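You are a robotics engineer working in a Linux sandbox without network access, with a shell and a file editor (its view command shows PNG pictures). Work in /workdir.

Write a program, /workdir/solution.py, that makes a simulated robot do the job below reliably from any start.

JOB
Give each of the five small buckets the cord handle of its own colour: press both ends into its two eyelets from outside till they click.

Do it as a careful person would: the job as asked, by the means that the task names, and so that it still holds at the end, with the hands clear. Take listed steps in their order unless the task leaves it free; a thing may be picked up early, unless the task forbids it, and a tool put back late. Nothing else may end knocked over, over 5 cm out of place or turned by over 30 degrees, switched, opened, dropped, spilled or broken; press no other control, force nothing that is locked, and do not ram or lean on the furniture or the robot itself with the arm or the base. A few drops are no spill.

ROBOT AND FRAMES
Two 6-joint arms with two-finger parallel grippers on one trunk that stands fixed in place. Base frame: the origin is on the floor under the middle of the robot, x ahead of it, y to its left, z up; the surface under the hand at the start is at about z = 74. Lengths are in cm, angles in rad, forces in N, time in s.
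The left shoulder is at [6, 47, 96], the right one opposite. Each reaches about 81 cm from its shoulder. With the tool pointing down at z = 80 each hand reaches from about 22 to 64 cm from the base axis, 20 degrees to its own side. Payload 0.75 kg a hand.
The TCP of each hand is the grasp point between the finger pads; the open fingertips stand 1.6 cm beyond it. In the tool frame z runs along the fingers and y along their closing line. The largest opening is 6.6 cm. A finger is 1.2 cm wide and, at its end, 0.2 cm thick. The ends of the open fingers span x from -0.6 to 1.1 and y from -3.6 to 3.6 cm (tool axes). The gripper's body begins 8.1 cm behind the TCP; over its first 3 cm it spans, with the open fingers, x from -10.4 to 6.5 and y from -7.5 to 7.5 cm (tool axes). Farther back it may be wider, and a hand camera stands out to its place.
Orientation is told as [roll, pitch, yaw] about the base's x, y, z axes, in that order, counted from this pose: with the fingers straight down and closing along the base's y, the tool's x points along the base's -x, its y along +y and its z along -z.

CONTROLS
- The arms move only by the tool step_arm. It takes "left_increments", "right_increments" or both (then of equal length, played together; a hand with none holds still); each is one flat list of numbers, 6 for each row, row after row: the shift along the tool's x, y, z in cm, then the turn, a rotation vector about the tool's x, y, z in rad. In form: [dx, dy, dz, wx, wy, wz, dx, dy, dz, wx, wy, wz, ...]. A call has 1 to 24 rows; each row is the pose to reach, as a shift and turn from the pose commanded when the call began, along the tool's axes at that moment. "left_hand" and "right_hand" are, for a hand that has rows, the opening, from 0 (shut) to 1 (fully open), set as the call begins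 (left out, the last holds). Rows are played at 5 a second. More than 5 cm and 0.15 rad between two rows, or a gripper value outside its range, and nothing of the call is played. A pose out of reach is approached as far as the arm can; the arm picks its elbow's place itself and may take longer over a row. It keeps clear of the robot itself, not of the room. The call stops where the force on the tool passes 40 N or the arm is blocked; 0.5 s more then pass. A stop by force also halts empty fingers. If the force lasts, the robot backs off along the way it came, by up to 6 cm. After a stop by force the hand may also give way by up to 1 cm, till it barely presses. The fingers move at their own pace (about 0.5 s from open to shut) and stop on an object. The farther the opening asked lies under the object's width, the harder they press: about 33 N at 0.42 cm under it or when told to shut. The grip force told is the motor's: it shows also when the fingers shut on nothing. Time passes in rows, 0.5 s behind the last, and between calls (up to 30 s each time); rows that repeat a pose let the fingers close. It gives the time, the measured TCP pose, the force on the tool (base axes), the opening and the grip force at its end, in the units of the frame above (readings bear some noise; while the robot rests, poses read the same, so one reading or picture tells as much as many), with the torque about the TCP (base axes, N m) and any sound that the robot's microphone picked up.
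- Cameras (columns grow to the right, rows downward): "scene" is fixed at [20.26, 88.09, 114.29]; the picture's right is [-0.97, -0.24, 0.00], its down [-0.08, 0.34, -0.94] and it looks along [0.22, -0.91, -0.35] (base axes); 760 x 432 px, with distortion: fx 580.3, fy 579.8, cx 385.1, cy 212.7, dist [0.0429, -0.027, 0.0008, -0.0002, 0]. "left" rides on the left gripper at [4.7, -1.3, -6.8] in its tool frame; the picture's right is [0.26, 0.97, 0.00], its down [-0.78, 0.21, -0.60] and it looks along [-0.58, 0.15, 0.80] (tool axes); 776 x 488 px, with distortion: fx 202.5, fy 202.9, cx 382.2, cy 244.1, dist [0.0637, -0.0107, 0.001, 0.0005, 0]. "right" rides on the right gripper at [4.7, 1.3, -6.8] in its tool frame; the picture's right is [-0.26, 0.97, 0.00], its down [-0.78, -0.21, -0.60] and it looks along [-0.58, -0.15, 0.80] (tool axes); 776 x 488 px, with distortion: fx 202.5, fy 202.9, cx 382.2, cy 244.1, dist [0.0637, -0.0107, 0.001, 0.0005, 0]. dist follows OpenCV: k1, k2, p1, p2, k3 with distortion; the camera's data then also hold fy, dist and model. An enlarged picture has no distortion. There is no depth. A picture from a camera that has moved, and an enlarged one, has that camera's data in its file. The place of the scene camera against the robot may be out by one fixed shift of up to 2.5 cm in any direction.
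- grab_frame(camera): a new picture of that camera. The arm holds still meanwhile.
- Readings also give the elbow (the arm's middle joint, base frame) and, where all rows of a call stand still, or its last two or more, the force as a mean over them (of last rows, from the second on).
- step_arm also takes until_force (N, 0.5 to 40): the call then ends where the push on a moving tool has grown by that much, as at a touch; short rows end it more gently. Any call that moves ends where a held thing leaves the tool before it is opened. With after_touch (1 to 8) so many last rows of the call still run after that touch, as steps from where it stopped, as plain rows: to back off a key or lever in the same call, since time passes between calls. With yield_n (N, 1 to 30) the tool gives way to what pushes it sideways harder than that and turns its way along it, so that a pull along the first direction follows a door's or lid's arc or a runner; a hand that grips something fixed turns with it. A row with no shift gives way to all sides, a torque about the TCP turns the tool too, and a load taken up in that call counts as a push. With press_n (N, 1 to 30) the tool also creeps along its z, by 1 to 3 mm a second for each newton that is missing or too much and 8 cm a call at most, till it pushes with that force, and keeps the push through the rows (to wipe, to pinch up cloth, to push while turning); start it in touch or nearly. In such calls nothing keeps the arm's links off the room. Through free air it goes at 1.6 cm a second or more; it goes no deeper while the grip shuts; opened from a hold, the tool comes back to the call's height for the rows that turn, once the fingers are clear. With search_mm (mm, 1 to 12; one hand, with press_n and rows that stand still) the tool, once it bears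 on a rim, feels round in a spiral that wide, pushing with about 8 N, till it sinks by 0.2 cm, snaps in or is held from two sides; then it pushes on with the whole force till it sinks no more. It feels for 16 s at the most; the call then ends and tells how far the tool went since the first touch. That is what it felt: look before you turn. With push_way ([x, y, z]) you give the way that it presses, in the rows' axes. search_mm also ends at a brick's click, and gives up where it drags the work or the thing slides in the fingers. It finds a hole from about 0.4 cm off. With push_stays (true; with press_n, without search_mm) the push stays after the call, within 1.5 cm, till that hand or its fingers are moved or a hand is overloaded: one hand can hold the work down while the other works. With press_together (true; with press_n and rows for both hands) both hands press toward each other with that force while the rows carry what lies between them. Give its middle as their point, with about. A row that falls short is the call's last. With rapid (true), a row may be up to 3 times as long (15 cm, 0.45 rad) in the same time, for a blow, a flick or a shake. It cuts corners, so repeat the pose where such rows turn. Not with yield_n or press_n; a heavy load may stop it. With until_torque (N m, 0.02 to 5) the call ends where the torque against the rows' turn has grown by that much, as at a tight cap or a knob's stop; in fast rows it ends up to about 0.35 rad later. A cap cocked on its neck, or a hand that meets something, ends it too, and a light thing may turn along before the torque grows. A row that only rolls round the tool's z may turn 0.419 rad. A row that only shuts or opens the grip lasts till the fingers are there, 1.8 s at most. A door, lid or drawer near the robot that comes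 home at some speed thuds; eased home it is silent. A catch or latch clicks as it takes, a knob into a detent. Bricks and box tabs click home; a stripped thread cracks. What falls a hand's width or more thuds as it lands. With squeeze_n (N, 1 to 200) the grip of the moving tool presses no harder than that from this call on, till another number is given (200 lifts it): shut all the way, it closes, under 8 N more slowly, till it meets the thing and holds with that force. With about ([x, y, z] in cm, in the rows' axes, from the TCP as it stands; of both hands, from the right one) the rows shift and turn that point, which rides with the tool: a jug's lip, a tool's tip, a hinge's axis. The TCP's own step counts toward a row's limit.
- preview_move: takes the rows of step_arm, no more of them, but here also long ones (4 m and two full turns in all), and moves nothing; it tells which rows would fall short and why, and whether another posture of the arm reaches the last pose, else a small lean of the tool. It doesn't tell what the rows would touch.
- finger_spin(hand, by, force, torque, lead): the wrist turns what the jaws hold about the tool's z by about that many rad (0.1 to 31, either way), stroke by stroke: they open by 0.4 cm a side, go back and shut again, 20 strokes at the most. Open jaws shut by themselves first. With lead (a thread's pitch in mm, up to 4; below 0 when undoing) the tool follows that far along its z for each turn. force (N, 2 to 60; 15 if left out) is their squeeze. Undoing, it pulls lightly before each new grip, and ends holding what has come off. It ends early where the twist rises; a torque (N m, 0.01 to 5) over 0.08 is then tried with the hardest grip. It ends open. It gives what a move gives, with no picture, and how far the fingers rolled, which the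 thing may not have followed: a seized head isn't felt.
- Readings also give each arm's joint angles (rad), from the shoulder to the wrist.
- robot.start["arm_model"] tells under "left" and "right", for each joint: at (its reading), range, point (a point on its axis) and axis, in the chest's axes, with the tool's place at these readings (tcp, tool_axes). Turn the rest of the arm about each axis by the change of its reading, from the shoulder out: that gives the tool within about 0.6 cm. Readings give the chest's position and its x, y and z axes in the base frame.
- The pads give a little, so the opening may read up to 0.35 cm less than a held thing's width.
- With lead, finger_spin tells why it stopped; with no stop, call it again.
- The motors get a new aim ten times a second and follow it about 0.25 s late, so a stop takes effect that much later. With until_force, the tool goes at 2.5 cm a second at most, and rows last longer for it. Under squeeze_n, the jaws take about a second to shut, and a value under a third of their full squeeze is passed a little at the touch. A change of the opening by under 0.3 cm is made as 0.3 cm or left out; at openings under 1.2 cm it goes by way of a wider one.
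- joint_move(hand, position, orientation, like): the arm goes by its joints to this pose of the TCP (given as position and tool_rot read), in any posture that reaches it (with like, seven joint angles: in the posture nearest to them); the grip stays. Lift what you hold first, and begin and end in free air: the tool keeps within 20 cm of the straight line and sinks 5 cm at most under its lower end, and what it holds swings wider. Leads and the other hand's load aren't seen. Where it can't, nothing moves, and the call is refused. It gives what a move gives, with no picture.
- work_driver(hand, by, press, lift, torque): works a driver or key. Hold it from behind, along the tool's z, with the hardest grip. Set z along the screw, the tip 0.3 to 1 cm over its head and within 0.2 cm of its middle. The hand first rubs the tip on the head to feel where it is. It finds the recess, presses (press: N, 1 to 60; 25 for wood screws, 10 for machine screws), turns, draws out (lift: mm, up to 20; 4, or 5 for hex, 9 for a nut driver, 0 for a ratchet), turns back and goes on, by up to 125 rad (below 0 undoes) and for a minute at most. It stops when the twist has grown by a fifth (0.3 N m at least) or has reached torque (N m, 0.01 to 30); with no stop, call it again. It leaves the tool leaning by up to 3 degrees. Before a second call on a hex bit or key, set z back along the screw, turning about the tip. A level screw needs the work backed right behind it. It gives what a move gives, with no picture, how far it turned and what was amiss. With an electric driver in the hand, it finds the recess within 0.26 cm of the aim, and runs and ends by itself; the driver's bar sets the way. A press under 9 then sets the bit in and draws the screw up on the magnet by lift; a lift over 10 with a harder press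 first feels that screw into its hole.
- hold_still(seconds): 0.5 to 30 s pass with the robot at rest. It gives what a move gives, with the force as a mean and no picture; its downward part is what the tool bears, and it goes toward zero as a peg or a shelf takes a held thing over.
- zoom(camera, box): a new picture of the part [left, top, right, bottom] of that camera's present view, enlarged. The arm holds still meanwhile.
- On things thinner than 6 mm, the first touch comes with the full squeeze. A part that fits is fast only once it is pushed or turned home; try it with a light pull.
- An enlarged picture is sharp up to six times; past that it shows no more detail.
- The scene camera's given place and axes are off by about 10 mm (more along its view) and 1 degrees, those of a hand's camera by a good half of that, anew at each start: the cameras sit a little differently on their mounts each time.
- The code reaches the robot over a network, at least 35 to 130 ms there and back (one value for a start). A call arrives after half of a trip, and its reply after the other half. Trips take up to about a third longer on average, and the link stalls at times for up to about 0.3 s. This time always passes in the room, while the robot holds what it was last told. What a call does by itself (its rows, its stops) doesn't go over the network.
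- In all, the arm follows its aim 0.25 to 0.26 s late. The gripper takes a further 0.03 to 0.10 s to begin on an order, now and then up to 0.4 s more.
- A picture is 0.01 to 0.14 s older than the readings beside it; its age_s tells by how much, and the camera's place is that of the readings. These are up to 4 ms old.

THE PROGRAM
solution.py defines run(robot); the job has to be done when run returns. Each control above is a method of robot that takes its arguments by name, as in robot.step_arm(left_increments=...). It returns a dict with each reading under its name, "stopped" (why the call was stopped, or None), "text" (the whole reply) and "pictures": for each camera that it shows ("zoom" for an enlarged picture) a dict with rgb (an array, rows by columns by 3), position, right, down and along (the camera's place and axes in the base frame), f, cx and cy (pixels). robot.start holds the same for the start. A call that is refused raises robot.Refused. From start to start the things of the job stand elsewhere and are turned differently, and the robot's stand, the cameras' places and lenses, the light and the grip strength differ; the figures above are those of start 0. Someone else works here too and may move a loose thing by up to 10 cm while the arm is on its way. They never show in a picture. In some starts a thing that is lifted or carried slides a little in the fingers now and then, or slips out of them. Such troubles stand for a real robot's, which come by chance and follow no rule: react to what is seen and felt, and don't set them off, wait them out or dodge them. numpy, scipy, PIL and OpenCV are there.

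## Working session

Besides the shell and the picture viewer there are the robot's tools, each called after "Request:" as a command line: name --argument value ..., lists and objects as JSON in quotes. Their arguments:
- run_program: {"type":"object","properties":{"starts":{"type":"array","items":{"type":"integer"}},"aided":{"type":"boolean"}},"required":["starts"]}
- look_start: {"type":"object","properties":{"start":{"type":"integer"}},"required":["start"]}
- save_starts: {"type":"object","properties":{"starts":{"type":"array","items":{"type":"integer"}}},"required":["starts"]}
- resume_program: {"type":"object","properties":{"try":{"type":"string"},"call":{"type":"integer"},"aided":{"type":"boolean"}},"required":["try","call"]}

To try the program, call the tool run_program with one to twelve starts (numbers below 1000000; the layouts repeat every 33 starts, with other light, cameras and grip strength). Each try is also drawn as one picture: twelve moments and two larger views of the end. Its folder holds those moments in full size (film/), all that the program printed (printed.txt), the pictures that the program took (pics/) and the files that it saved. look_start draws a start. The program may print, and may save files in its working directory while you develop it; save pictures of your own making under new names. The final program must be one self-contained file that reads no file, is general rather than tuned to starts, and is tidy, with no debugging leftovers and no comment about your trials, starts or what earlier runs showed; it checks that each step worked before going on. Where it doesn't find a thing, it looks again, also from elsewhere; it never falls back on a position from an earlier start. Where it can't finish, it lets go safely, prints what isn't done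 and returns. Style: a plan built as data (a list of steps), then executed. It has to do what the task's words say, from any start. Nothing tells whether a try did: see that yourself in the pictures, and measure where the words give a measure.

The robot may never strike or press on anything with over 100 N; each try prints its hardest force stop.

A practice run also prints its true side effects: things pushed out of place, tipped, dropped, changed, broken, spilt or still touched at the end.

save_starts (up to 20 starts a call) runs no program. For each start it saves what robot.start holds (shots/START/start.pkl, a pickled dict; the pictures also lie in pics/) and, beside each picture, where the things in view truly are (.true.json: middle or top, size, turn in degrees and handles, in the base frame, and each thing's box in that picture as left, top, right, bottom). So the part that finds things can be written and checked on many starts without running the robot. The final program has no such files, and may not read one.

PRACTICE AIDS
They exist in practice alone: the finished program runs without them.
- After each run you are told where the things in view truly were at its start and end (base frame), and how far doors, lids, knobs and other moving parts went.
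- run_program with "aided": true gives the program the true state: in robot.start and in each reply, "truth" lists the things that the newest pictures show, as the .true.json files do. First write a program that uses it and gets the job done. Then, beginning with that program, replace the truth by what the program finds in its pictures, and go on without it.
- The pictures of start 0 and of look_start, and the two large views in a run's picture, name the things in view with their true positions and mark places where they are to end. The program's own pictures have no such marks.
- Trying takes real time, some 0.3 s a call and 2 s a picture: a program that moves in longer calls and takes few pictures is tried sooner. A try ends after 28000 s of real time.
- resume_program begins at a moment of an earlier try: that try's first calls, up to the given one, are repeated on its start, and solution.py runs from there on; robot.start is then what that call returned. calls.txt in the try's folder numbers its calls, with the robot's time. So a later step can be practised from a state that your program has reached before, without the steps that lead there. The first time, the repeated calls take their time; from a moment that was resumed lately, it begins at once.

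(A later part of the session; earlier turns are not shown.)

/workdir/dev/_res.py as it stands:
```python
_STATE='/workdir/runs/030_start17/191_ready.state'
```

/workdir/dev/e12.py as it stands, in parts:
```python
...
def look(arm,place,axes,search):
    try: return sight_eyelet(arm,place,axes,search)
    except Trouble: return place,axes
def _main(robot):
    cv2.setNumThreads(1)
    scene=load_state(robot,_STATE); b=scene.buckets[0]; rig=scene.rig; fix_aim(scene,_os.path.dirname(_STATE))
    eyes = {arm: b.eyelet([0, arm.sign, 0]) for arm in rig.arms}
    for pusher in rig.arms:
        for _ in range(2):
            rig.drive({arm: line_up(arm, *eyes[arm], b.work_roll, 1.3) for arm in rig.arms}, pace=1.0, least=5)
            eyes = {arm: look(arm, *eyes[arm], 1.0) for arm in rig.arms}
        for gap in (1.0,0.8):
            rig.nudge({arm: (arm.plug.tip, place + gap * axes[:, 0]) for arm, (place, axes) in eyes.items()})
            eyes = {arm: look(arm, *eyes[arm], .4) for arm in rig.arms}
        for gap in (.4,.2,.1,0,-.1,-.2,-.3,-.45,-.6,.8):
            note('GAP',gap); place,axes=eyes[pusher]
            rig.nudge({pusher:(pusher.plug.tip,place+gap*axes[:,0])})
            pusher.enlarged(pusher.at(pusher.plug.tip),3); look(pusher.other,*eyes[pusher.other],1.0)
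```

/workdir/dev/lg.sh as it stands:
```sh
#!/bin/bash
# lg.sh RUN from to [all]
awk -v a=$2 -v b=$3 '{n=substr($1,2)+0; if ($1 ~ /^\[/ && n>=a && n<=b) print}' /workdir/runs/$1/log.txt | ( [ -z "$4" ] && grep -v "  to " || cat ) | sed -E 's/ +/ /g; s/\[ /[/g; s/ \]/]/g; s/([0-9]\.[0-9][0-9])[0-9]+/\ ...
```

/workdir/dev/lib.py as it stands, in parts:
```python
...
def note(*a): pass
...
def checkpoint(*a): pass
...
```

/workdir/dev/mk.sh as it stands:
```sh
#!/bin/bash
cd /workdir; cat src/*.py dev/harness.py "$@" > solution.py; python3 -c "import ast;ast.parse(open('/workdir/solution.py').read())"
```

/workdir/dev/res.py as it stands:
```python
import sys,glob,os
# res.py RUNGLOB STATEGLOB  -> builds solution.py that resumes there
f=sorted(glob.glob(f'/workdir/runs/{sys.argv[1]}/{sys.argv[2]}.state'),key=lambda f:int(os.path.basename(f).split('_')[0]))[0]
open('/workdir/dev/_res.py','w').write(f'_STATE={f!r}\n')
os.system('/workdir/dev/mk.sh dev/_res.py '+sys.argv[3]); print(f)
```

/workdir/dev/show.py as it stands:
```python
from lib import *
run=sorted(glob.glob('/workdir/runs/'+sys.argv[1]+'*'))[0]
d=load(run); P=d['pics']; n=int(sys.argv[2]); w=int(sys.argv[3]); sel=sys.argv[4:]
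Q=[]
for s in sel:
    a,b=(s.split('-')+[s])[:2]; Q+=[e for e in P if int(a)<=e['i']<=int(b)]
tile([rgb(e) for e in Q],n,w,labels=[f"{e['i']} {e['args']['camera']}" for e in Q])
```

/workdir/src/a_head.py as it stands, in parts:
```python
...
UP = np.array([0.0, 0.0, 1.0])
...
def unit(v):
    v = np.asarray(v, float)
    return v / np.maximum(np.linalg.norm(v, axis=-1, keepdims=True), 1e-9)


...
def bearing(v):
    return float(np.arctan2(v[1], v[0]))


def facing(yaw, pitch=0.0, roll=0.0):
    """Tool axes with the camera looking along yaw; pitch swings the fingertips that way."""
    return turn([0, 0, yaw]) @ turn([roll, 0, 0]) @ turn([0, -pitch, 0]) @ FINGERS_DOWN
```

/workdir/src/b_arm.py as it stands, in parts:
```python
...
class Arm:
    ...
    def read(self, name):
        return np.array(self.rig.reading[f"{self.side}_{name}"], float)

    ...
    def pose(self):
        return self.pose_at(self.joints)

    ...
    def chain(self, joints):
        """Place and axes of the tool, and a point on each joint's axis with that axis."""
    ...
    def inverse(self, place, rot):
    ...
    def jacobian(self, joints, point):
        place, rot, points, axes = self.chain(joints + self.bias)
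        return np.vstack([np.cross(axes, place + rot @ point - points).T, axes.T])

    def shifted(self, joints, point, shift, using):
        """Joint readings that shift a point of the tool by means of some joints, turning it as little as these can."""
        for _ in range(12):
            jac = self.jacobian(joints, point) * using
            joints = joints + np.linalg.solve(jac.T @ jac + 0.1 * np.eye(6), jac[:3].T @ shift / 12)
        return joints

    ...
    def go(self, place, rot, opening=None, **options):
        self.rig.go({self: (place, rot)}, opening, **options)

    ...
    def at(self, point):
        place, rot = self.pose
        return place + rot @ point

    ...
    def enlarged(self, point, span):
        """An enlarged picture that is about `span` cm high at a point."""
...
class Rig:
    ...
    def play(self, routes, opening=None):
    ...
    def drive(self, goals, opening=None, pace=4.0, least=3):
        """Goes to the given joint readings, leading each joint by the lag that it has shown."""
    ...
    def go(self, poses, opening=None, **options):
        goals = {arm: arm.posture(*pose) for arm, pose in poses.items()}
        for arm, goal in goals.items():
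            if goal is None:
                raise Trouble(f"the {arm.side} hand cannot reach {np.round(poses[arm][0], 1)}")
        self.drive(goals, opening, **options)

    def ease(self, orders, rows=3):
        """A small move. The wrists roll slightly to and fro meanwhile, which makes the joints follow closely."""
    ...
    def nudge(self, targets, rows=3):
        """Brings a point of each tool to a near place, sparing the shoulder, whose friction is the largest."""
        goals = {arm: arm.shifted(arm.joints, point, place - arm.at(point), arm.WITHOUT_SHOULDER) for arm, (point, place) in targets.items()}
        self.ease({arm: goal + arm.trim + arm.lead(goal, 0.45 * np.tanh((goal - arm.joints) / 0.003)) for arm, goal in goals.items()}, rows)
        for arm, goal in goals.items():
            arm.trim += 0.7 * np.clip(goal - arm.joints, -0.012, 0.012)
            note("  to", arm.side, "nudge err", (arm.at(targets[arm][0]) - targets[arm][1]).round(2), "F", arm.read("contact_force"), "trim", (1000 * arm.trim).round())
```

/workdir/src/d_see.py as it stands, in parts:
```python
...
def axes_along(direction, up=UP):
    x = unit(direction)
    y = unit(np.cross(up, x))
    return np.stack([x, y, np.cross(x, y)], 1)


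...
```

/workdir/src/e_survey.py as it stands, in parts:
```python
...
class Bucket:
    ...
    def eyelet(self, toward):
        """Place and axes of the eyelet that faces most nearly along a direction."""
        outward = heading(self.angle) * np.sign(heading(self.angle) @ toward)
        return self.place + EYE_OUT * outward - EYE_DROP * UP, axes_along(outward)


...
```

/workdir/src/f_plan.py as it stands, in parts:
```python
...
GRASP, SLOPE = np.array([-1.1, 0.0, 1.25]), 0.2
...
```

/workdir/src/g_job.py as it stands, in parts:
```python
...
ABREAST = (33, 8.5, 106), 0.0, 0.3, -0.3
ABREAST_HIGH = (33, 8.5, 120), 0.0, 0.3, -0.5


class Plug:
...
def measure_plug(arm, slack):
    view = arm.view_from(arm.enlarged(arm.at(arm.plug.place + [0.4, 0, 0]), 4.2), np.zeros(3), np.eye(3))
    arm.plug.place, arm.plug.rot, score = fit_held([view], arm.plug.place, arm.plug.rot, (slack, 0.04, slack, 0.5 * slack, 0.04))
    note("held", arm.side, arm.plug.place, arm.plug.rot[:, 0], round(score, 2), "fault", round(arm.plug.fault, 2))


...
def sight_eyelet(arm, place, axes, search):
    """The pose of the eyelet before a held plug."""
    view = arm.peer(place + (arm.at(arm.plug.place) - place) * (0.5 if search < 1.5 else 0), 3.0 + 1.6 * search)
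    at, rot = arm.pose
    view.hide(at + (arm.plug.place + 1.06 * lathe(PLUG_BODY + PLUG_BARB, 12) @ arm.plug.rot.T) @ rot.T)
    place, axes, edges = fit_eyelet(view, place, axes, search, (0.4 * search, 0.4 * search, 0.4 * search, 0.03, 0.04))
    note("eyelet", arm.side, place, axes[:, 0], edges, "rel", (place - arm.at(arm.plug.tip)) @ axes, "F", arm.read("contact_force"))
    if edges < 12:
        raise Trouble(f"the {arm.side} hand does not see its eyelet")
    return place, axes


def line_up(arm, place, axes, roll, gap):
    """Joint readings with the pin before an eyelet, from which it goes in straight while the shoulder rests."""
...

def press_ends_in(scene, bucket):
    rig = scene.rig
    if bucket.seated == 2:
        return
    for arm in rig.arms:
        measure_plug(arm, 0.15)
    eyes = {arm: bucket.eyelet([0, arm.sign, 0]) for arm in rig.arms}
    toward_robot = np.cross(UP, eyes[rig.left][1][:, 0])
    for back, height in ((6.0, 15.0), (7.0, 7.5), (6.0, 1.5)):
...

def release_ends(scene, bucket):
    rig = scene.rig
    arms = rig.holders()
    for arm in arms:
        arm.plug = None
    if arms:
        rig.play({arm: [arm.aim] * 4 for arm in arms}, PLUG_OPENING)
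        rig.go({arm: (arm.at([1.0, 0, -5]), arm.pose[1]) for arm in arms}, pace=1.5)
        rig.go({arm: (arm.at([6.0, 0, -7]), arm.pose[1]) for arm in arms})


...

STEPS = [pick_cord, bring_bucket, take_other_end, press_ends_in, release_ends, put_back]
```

View /workdir/dev/m.jpg

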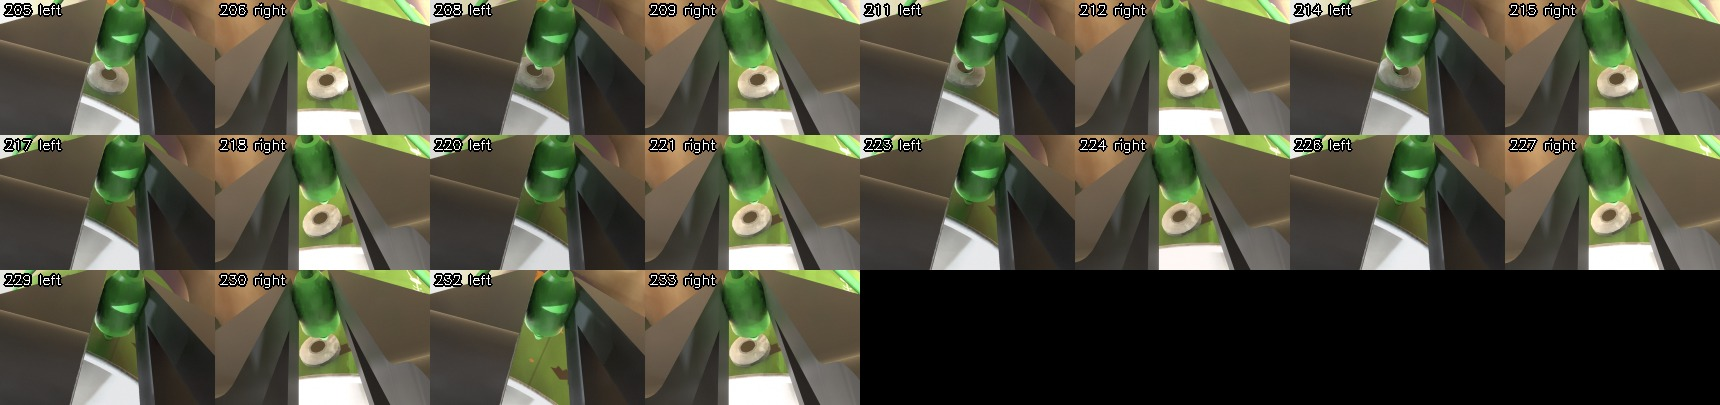

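```bash
cd /workdir && python3 - <<'E'
s=open('src/g_job.py').read()
a=s.index('def press_ends_in('); b=s.index('def release_ends(')
s=s[:a]+'''def come_round(rig, eyes, roll, stations):
    """Moves both pins by places before and above their eyelets, so that the cord hangs on the robot's side of the bucket."""
    for back, height in stations:
        poses = {}
        for arm, (place, axes) in eyes.items():
            rot = facing(bearing(-axes[:, 0]), SLOPE, roll)
            poses[arm] = place + axes @ [1.3, arm.sign * back, height] - rot @ arm.plug.tip, rot
        rig.go(poses, pace=2.5)


def find_eyelets(rig, eyes, roll):
    come_round(rig, eyes, roll, [(7.0, 7.5)])
    eyes = {arm: sight_eyelet(arm, *eyes[arm], 2.4) for arm in eyes}
    come_round(rig, eyes, roll, [(6.0, 1.5)])
    return eyes


'''+s[b:].replace('press_ends_in, ','')
s=s.replace("(0.4 * search, 0.4 * search, 0.4 * search, 0.03, 0.04)","(0.3 * search + 0.05,) * 3 + (0.03, 0.02 + 0.05 * search)")
open('src/g_job.py','w').write(s)
s=open('dev/e12.py').read()
s=s[:s.index('    for pusher in rig.arms:')]+'''    for k,(pusher,dy,dz,rows,depth) in enumerate([(rig.right,0,0,1,.3),(rig.left,0,0,1,.3),(rig.left,.15,0,1,.3),(rig.left,-.15,0,1,.3),(rig.right,.15,0,5,.3),(rig.right,-.15,0,5,.3),(rig.right,0,0,5,.3),(rig.left,0,.15,5,.3),(rig.left,0,-.15,5,.3),(rig.left,.45,0,5,.3),(rig.right,0,.45,5,.3)]):
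        for _ in range(2):
            rig.drive({arm: line_up(arm, *eyes[arm], b.work_roll, 1.3) for arm in rig.arms}, pace=1.0, least=5)
            eyes = {arm: sight_eyelet(arm, *eyes[arm], 1.0) for arm in rig.arms}
            break
        for gap in (1.0,.7,.5,.4):
            place,axes=eyes[pusher]
            rig.nudge({pusher:(pusher.plug.tip,place+axes@[gap,dy,dz])})
            if gap in(.7,.4): eyes[pusher]=look(pusher,*eyes[pusher],.4)
        place,axes=eyes[pusher]; a=pusher; t0=(a.at(a.plug.tip)-place)@axes
        o=a.inverse(*a.aim); step=a.shifted(a.joints,a.plug.tip,-(t0[0]+depth)*axes[:,0],a.WITHOUT_SHOULDER)-a.joints
        rig.play({a:[a.chain(o+step*(i+1)/rows)[:2] for i in range(rows)]})
        t1=(a.at(a.plug.tip)-place)@axes; ang=a.pose[1]@a.plug.rot[:,0]@axes
        a.enlarged(a.at(a.plug.tip),3); f0=eyes[a.other]; f1=look(a.other,*f0,1.0)
        rig.nudge({a:(a.plug.tip,place+axes@[1.2,dy,dz])}); f2=look(a.other,*f1,1.5); a.enlarged(a.at(a.plug.tip),3)
        note('TRIAL',a.side,rows,'from',t0,'to',t1,'ang',ang[1:],'far',(f1[0]-f0[0])@f0[1],f1[1][:,0]@f0[1][:,1],'after',(f2[0]-f0[0])@f0[1],f2[1][:,0]@f0[1][:,1])
        n=unit(f2[1][:,0]*[1,1,0]); eyes={a.other:(f2[0],axes_along(n)),a:(f2[0]-11.45*n,axes_along(-n))}
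        come_round(rig,eyes,b.work_roll,[(6,1.5)]); eyes=find_eyelets(rig,eyes,b.work_roll)
'''
open('dev/e12.py','w').write(s)
E
python3 dev/res.py 030_start17 '19*_ready' dev/e12.py
```

```text
/workdir/runs/030_start17/191_ready.state
```

Request:
resume_program --try "030_start17" --call 191

```text
start 17: the program ran to its end; ended at 337 s after 59 calls; force stops 0; side effects: cord green a is still touched; cord green b is still touched; picture: runs/034_start17/film.png
truly, at the start (base frame, cm): cord handle middle [39.5, -10.1, 74.3]; cord end middle [33.9, -16.8, 74.6], turned -21.0 degrees; cord end middle [38.3, -18.7, 74.6], turned 155.0 degrees; cord handle middle [35.8, -34.7, 74.3]; cord end middle [35.9, -43.4, 74.6], turned 18.0 degrees; cord handle middle [42.5, 9.9, 74.3]; cord end middle [39.6, 16.9, 74.6], turned 27.0 degrees; cord end middle [43.9, 19.1, 74.6], turned -158.0 degrees; cord handle middle [35.5, 35.2, 74.3]; cord end middle [29.2, 41.3, 74.6], turned 32.0 degrees; cord end middle [33.4, 43.7, 74.6], turned -152.0 degrees; cord handle middle [25.7, 7.9, 74.1]; cord end middle [28.6, 16.1, 74.6], turned -36.0 degrees; cord end middle [32.5, 13.3, 74.6], turned -36.0 degrees; small bucket middle [44.2, 39.2, 79.4], turned -70.0 degrees; small bucket middle [51.5, 3.0, 79.4], turned -86.0 degrees
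truly, at the end (base frame, cm): cord handle middle [27.9, -2.1, 87.1]; cord end middle [27.0, 6.6, 90.6], turned 11.0 degrees; cord end middle [30.8, -10.4, 91.0], turned -3.0 degrees; cord handle middle [35.8, -34.7, 74.3]; cord handle middle [42.5, 9.9, 74.3]; cord end middle [39.6, 16.9, 74.6], turned 27.0 degrees; cord end middle [43.9, 19.1, 74.6], turned -158.0 degrees; cord handle middle [35.5, 35.2, 74.3]; cord end middle [29.2, 41.3, 74.6], turned 32.0 degrees; cord end middle [33.4, 43.7, 74.6], turned -152.0 degrees; cord handle middle [43.4, -28.7, 79.2]; cord end middle [36.6, -30.7, 83.2], turned 85.0 degrees; cord end middle [50.0, -31.6, 83.2], turned 89.0 degrees; small bucket middle [36.0, -1.9, 79.4], turned 14.0 degrees; small bucket middle [43.3, -31.1, 79.4], turned 86.0 degrees; small bucket middle [51.5, 3.0, 79.4], turned -86.0 degrees
in(_Spy(robot))
    ~~~~~^^^^^^^^^^^^^
  File "solution.py", line 1430, in _main
    come_round(rig,eyes,b.work_roll,[(6,1.5)]); eyes=find_eyelets(rig,eyes,b.work_roll)
                                                     ~~~~~~~~~~~~^^^^^^^^^^^^^^^^^^^^^^
  File "solution.py", line 1318, in find_eyelets
    eyes = {arm: sight_eyelet(arm, *eyes[arm], 2.4) for arm in eyes}
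                 ~~~~~~~~~~~~^^^^^^^^^^^^^^^^^^^^^^
  File "solution.py", line 1292, in sight_eyelet
    raise Trouble(f"the {arm.side} hand does not see its eyelet")
<run_path>.Trouble: the left hand does not see its eyelet
```

```bash
cd /workdir && dev/lg.sh 034_start17 195 835 | grep "TRIAL\|HEARD"; cd dev; python3 show.py 034 8 215 $(grep TRIAL ../runs/034_start17/log.txt | awk '{n=substr($1,2)+0; print n-4, n}')
```

```text
[206] TRIAL right 1 from [0.43 0.06 0.06] to [-0.2 0.18 0.18] ang [-0.01 0.01] far [0.16 -0.02 0.01] -0.00 after [0.18 -0.00 0.00] 0.00
[226] TRIAL left 1 from [0.32 0.05 -0.04] to [-0.17 0.00 -0.07] ang [-0.00 -0.03] far [0.08 0.16 -0.04] 0.05 after [0.09 0.17 -0.03] 0.05
[246] TRIAL left 1 from [0.37 0.14 0.01] to [-0.24 0.14 0.05] ang [0.00 -0.02] far [0. 0. 0.] -7.18e-18 after [0. 0. 0.] -7.18e-18
```

View /workdir/dev/m.jpg

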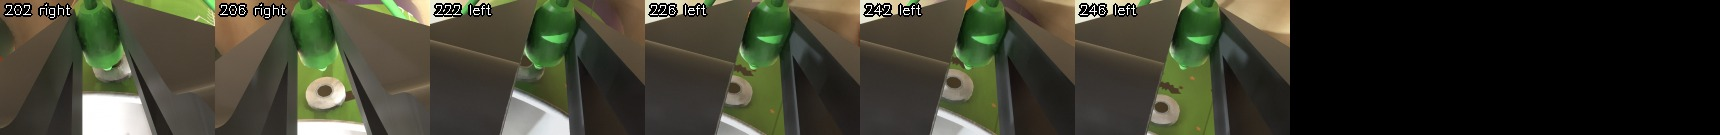

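```bash
cd /workdir && python3 - <<'E'
s=open('src/g_job.py').read()
b=s.index('def release_ends(')
s=s[:b]+'''def aim_pins(rig, eyes, roll):
    """Brings each pin close before its washer, a little above the hole."""
    for _ in range(2):
        rig.drive({arm: line_up(arm, *eyes[arm], roll, 1.3) for arm in eyes}, pace=1.0, least=5)
        eyes = {arm: sight_eyelet(arm, *eyes[arm], 1.0) for arm in eyes}
        if all(np.linalg.norm(place + 1.3 * axes[:, 0] - arm.at(arm.plug.tip)) < 0.7 for arm, (place, axes) in eyes.items()):
            break
    rig.nudge({arm: (arm.plug.tip, place + axes @ [1.0, 0, 0]) for arm, (place, axes) in eyes.items()})
    eyes = {arm: sight_eyelet(arm, *eyes[arm], 0.4) for arm in eyes}
    for gap in (0.7, 0.4, 0.25, 0.25, 0.25, 0.25):
        targets = {arm: (arm.plug.tip, place + axes @ [gap, 0, ABOVE_HOLE]) for arm, (place, axes) in eyes.items()}
        targets = {arm: (tip, goal) for arm, (tip, goal) in targets.items() if (np.abs((goal - arm.at(tip)) @ eyes[arm][1]) > [0.14, 0.07, 0.1]).any()}
        if targets:
            rig.nudge(targets)
    return eyes


def squeeze(rig, eyes, most):
    """Clamps the bucket between the pins, slides them down into the holes and presses; returns the number of clicks."""
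    def push(force, height):
        rig.ease({arm: base[arm] + ways[arm] @ [force, height - ABOVE_HOLE] for arm in eyes})
        note("push", force, height, [(((arm.at(arm.plug.tip) - eyes[arm][0]) @ eyes[arm][1]).round(2), (arm.read("contact_force") @ eyes[arm][1]).round()) for arm in rig.arms])

    base, ways = {}, {}
    for arm, (place, axes) in eyes.items():
        joints, tip = arm.joints, arm.plug.tip
        inward, upward = (arm.shifted(joints, tip, way, arm.WITHOUT_SHOULDER) - joints for way in (-axes[:, 0], UP))
        base[arm] = arm.inverse(*arm.aim) + inward * ((arm.at(tip) - place) @ axes[:, 0])
        ways[arm] = np.stack([-arm.GIVE * (axes[:, 0] @ arm.jacobian(joints, tip)[:3]) + 0.03 * inward, upward], 1)
    rig.heard = ""
    for force, height in ((2, ABOVE_HOLE), (4, 0.25), (4, 0.0), (4, -0.25), (7, 0.0)):
        push(force, height)
        for arm in rig.arms: arm.enlarged(arm.at(arm.plug.tip), 3)
    for force in range(11, most + 1, 2):
        push(force, 0.0)
        if rig.heard.count("snap") > 1:
            break
    push(7, 0.0)
    for arm in rig.arms: arm.enlarged(arm.at(arm.plug.tip), 3)
    return rig.heard.count("snap")


def press_ends_in(scene, bucket):
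    rig = scene.rig
    if bucket.seated == 2:
        return
    for arm in rig.arms:
        measure_plug(arm, 0.15)
    eyes = {arm: bucket.eyelet([0, arm.sign, 0]) for arm in rig.arms}
    come_round(rig, eyes, bucket.work_roll, [(6.0, 15.0)])
    eyes = find_eyelets(rig, eyes, bucket.work_roll)
    checkpoint(scene, "ready")
    eyes = aim_pins(rig, eyes, bucket.work_roll)
    note("RESULT", bucket.colour, squeeze(rig, eyes, 21))
    bucket.seated = 2


'''+s[b:].replace('take_other_end, release','take_other_end, press_ends_in, release')
s=s.replace('ABREAST_HIGH = (33, 8.5, 120), 0.0, 0.3, -0.5\n','ABREAST_HIGH = (33, 8.5, 120), 0.0, 0.3, -0.5\nABOVE_HOLE = 0.46\n')
open('src/g_job.py','w').write(s)
s=open('dev/e12.py').read()
s=s[:s.index('    for k,(pusher')]+'''    eyes = aim_pins(rig, eyes, b.work_roll)
    note("RESULT", squeeze(rig, eyes, 21))
'''
open('dev/e12.py','w').write(s)
E
python3 dev/res.py 030_start17 '19*_ready' dev/e12.py
```

```text
/workdir/runs/030_start17/191_ready.state
```

Request:
resume_program --try "030_start17" --call 191

```text
start 17: the program ran to its end; ended at 322 s after 36 calls; force stops 0; side effects: cord green a is still touched; cord green b is still touched; picture: runs/035_start17/film.png
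truly, at the start (base frame, cm): cord handle middle [39.5, -10.1, 74.3]; cord end middle [33.9, -16.8, 74.6], turned -21.0 degrees; cord end middle [38.3, -18.7, 74.6], turned 155.0 degrees; cord handle middle [35.8, -34.7, 74.3]; cord end middle [35.9, -43.4, 74.6], turned 18.0 degrees; cord handle middle [42.5, 9.9, 74.3]; cord end middle [39.6, 16.9, 74.6], turned 27.0 degrees; cord end middle [43.9, 19.1, 74.6], turned -158.0 degrees; cord handle middle [35.5, 35.2, 74.3]; cord end middle [29.2, 41.3, 74.6], turned 32.0 degrees; cord end middle [33.4, 43.7, 74.6], turned -152.0 degrees; cord handle middle [25.7, 7.9, 74.1]; cord end middle [28.6, 16.1, 74.6], turned -36.0 degrees; cord end middle [32.5, 13.3, 74.6], turned -36.0 degrees; small bucket middle [44.2, 39.2, 79.4], turned -70.0 degrees; small bucket middle [51.5, 3.0, 79.4], turned -86.0 degrees
truly, at the end (base frame, cm): cord handle middle [33.5, -0.8, 77.5]; cord end middle [34.7, 6.2, 83.8], turned 27.0 degrees; cord end middle [36.4, -7.4, 83.9], turned -59.0 degrees; cord handle middle [35.8, -34.7, 74.3]; cord end middle [35.9, -43.4, 74.6], turned 18.0 degrees; cord handle middle [42.5, 9.9, 74.3]; cord end middle [39.6, 16.9, 74.6], turned 27.0 degrees; cord end middle [43.9, 19.1, 74.6], turned -158.0 degrees; cord handle middle [35.5, 35.2, 74.3]; cord end middle [29.2, 41.3, 74.6], turned 32.0 degrees; cord end middle [33.4, 43.7, 74.6], turned -152.0 degrees; cord handle middle [43.4, -28.7, 79.2]; cord end middle [36.6, -30.7, 83.2], turned 85.0 degrees; small bucket middle [35.9, -0.6, 79.4], turned 6.0 degrees; small bucket middle [51.5, 3.0, 79.4], turned -86.0 degrees; small bucket middle [56.4, -13.3, 79.4], turned -65.0 degrees
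```

```bash
cd /workdir && dev/lg.sh 035_start17 191 835 1; cd dev; python3 show.py 035 6 290 198-300
```

```text
[192] to left [35.1 8.4 84.] err [0.04 -0.03 -0.18] F [-4.3 3.8 0.] w 1.13
[192] to right [37.5 -9.9 84.4] err [0.12 -0.03 0.1] F [-3.1 -3.7 1.3] w 1.13
[193] eyelet left [35.33 5.43 83.13] [-0.15 0.98 -0.00] 38 rel [-1.13 0.02 0.09] F [-4.3 3.8 0.]
[194] eyelet right [36.95 -5.84 83.07] [0.14 -0.98 -0.00] 38 rel [-2.02 -0.27 -0.28] F [-3.1 -3.7 1.3]
[195] to left [35.1 8.6 83.9] err [0.07 -0.12 -0.13] F [4.7 -3.4 -1.5] w 1.13
[195] to right [37.2 -9.3 84.3] err [-0.01 0.09 0.08] F [-2.3 -3.7 -0.1] w 1.13
[196] eyelet left [35.32 5.41 83.10] [-0.15 0.98 -0.00] 38 rel [-1.19 0.04 0.09] F [4.7 -3.4 -1.5]
[197] eyelet right [36.94 -5.88 83.09] [0.14 -0.98 -0.01] 43 rel [-1.17 0.00 -0.05] F [-2.3 -3.7 -0.1]
[198] to left nudge err [0.03 -0.02 0.13] F [-2.3 2.4 0.5] trim [-1. 1. 1. 2. -2. -8.]
[198] to right nudge err [0.09 0.06 0.06] F [2.2 2.7 -0.3] trim [0. -0. 2. 1. 0. 4.]
[199] eyelet left [35.34 5.44 83.15] [-0.15 0.98 -0.01] 37 rel [-0.94 0.00 -0.08] F [-2.3 2.4 0.5]
[200] eyelet right [36.95 -5.90 83.11] [0.14 -0.98 -0.01] 38 rel [-0.93 -0.09 -0.04] F [2.2 2.7 -0.3]
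[201] to left nudge err [0.03 0.03 -0.01] F [-3.1 3.8 -0.6] trim [1. 1. 1. -1. -2. -7.]
[201] to right nudge err [-0.15 0.05 0.03] F [-0.4 -0.1 0.3] trim [-1. -0. 3. -2. -3. 7.]
[202] to left nudge err [0.11 -0.11 0.07] F [-0.6 0.3 -1.] trim [-0. 2. 2. 2. 1. -10.]
[202] to right nudge err [0.11 0.13 0.08] F [1. 0.5 -0.5] trim [-1. -0. 4. -3. 0. 4.]
[203] to left nudge err [0.06 0.01 0.08] F [0.7 -2.4 0.2] trim [1. 1. 6. 2. -2. -5.]
[203] to right nudge err [0.06 -0.07 -0.] F [2.9 2.1 -1.] trim [0. 1. 2. -1. 3. 5.]
[204] push 2 0.46 [[-0.23, 0.18, 0.53], [-0., 1., 1.], [-0.2 , -0.11, 0.49], [-0., 0., 0.]]
[207] push 4 0.25 [[-0.26, 0.14, 0.52], [6., 1., 4.], [-0.22, 0.05, 0.36], [3., 0., 4.]]
[210] push 4 0.0 [[-0.28, 0.15, 0.26], [6., 3., 6.], [-0.24, 0.09, 0.26], [2., 0., 3.]]
[213] push 4 -0.25 [[-0.33, 0.24, -0.03], [1., -0., 5.], [-0.25, 0.13, 0.09], [1., 2., 5.]]
[216] push 7 0.0 [[-0.31, 0.28, 0.03], [5., -1., -0.], [-0.32, -0.12, 0.08], [5., 2., 1.]]
[219] push 11 0.0 [[-0.32, 0.22, 0.02], [12., 1., 2.], [-0.32, -0.13, 0.08], [13., -2., -0.]]
[220] push 13 0.0 [[-0.34, 0.17, 0.04], [14., -0., 0.], [-0.33, -0.14, 0.09], [14., 0., 1.]]
[221] push 15 0.0 [[-0.41, 0.08, 0.04], [13., -0., -1.], [-0.51, -0.19, 0.12], [14., 0., 0.]]
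[222] push 17 0.0 [[-0.54, 0.04, 0.05], [18., 1., -1.], [-0.84, -0.29, 0.17], [13., 1., 1.]]
[223] push 19 0.0 [[-0.82, 0.31, 0.11], [21., 1., -1.], [-1.19, -0.54, 0.21], [18., -3., 0.]]
[224] push 21 0.0 [[-0.83, 0.29, 0.14], [18., -1., 1.], [-1.15, -0.47, 0.16], [17., -1., -1.]]
[225] push 7 0.0 [[-0.81, 0.57, 0.19], [-0., 1., -0.], [-1.1 , -0.65, 0.23], [2., -1., -1.]]
[227] RESULT 0
```

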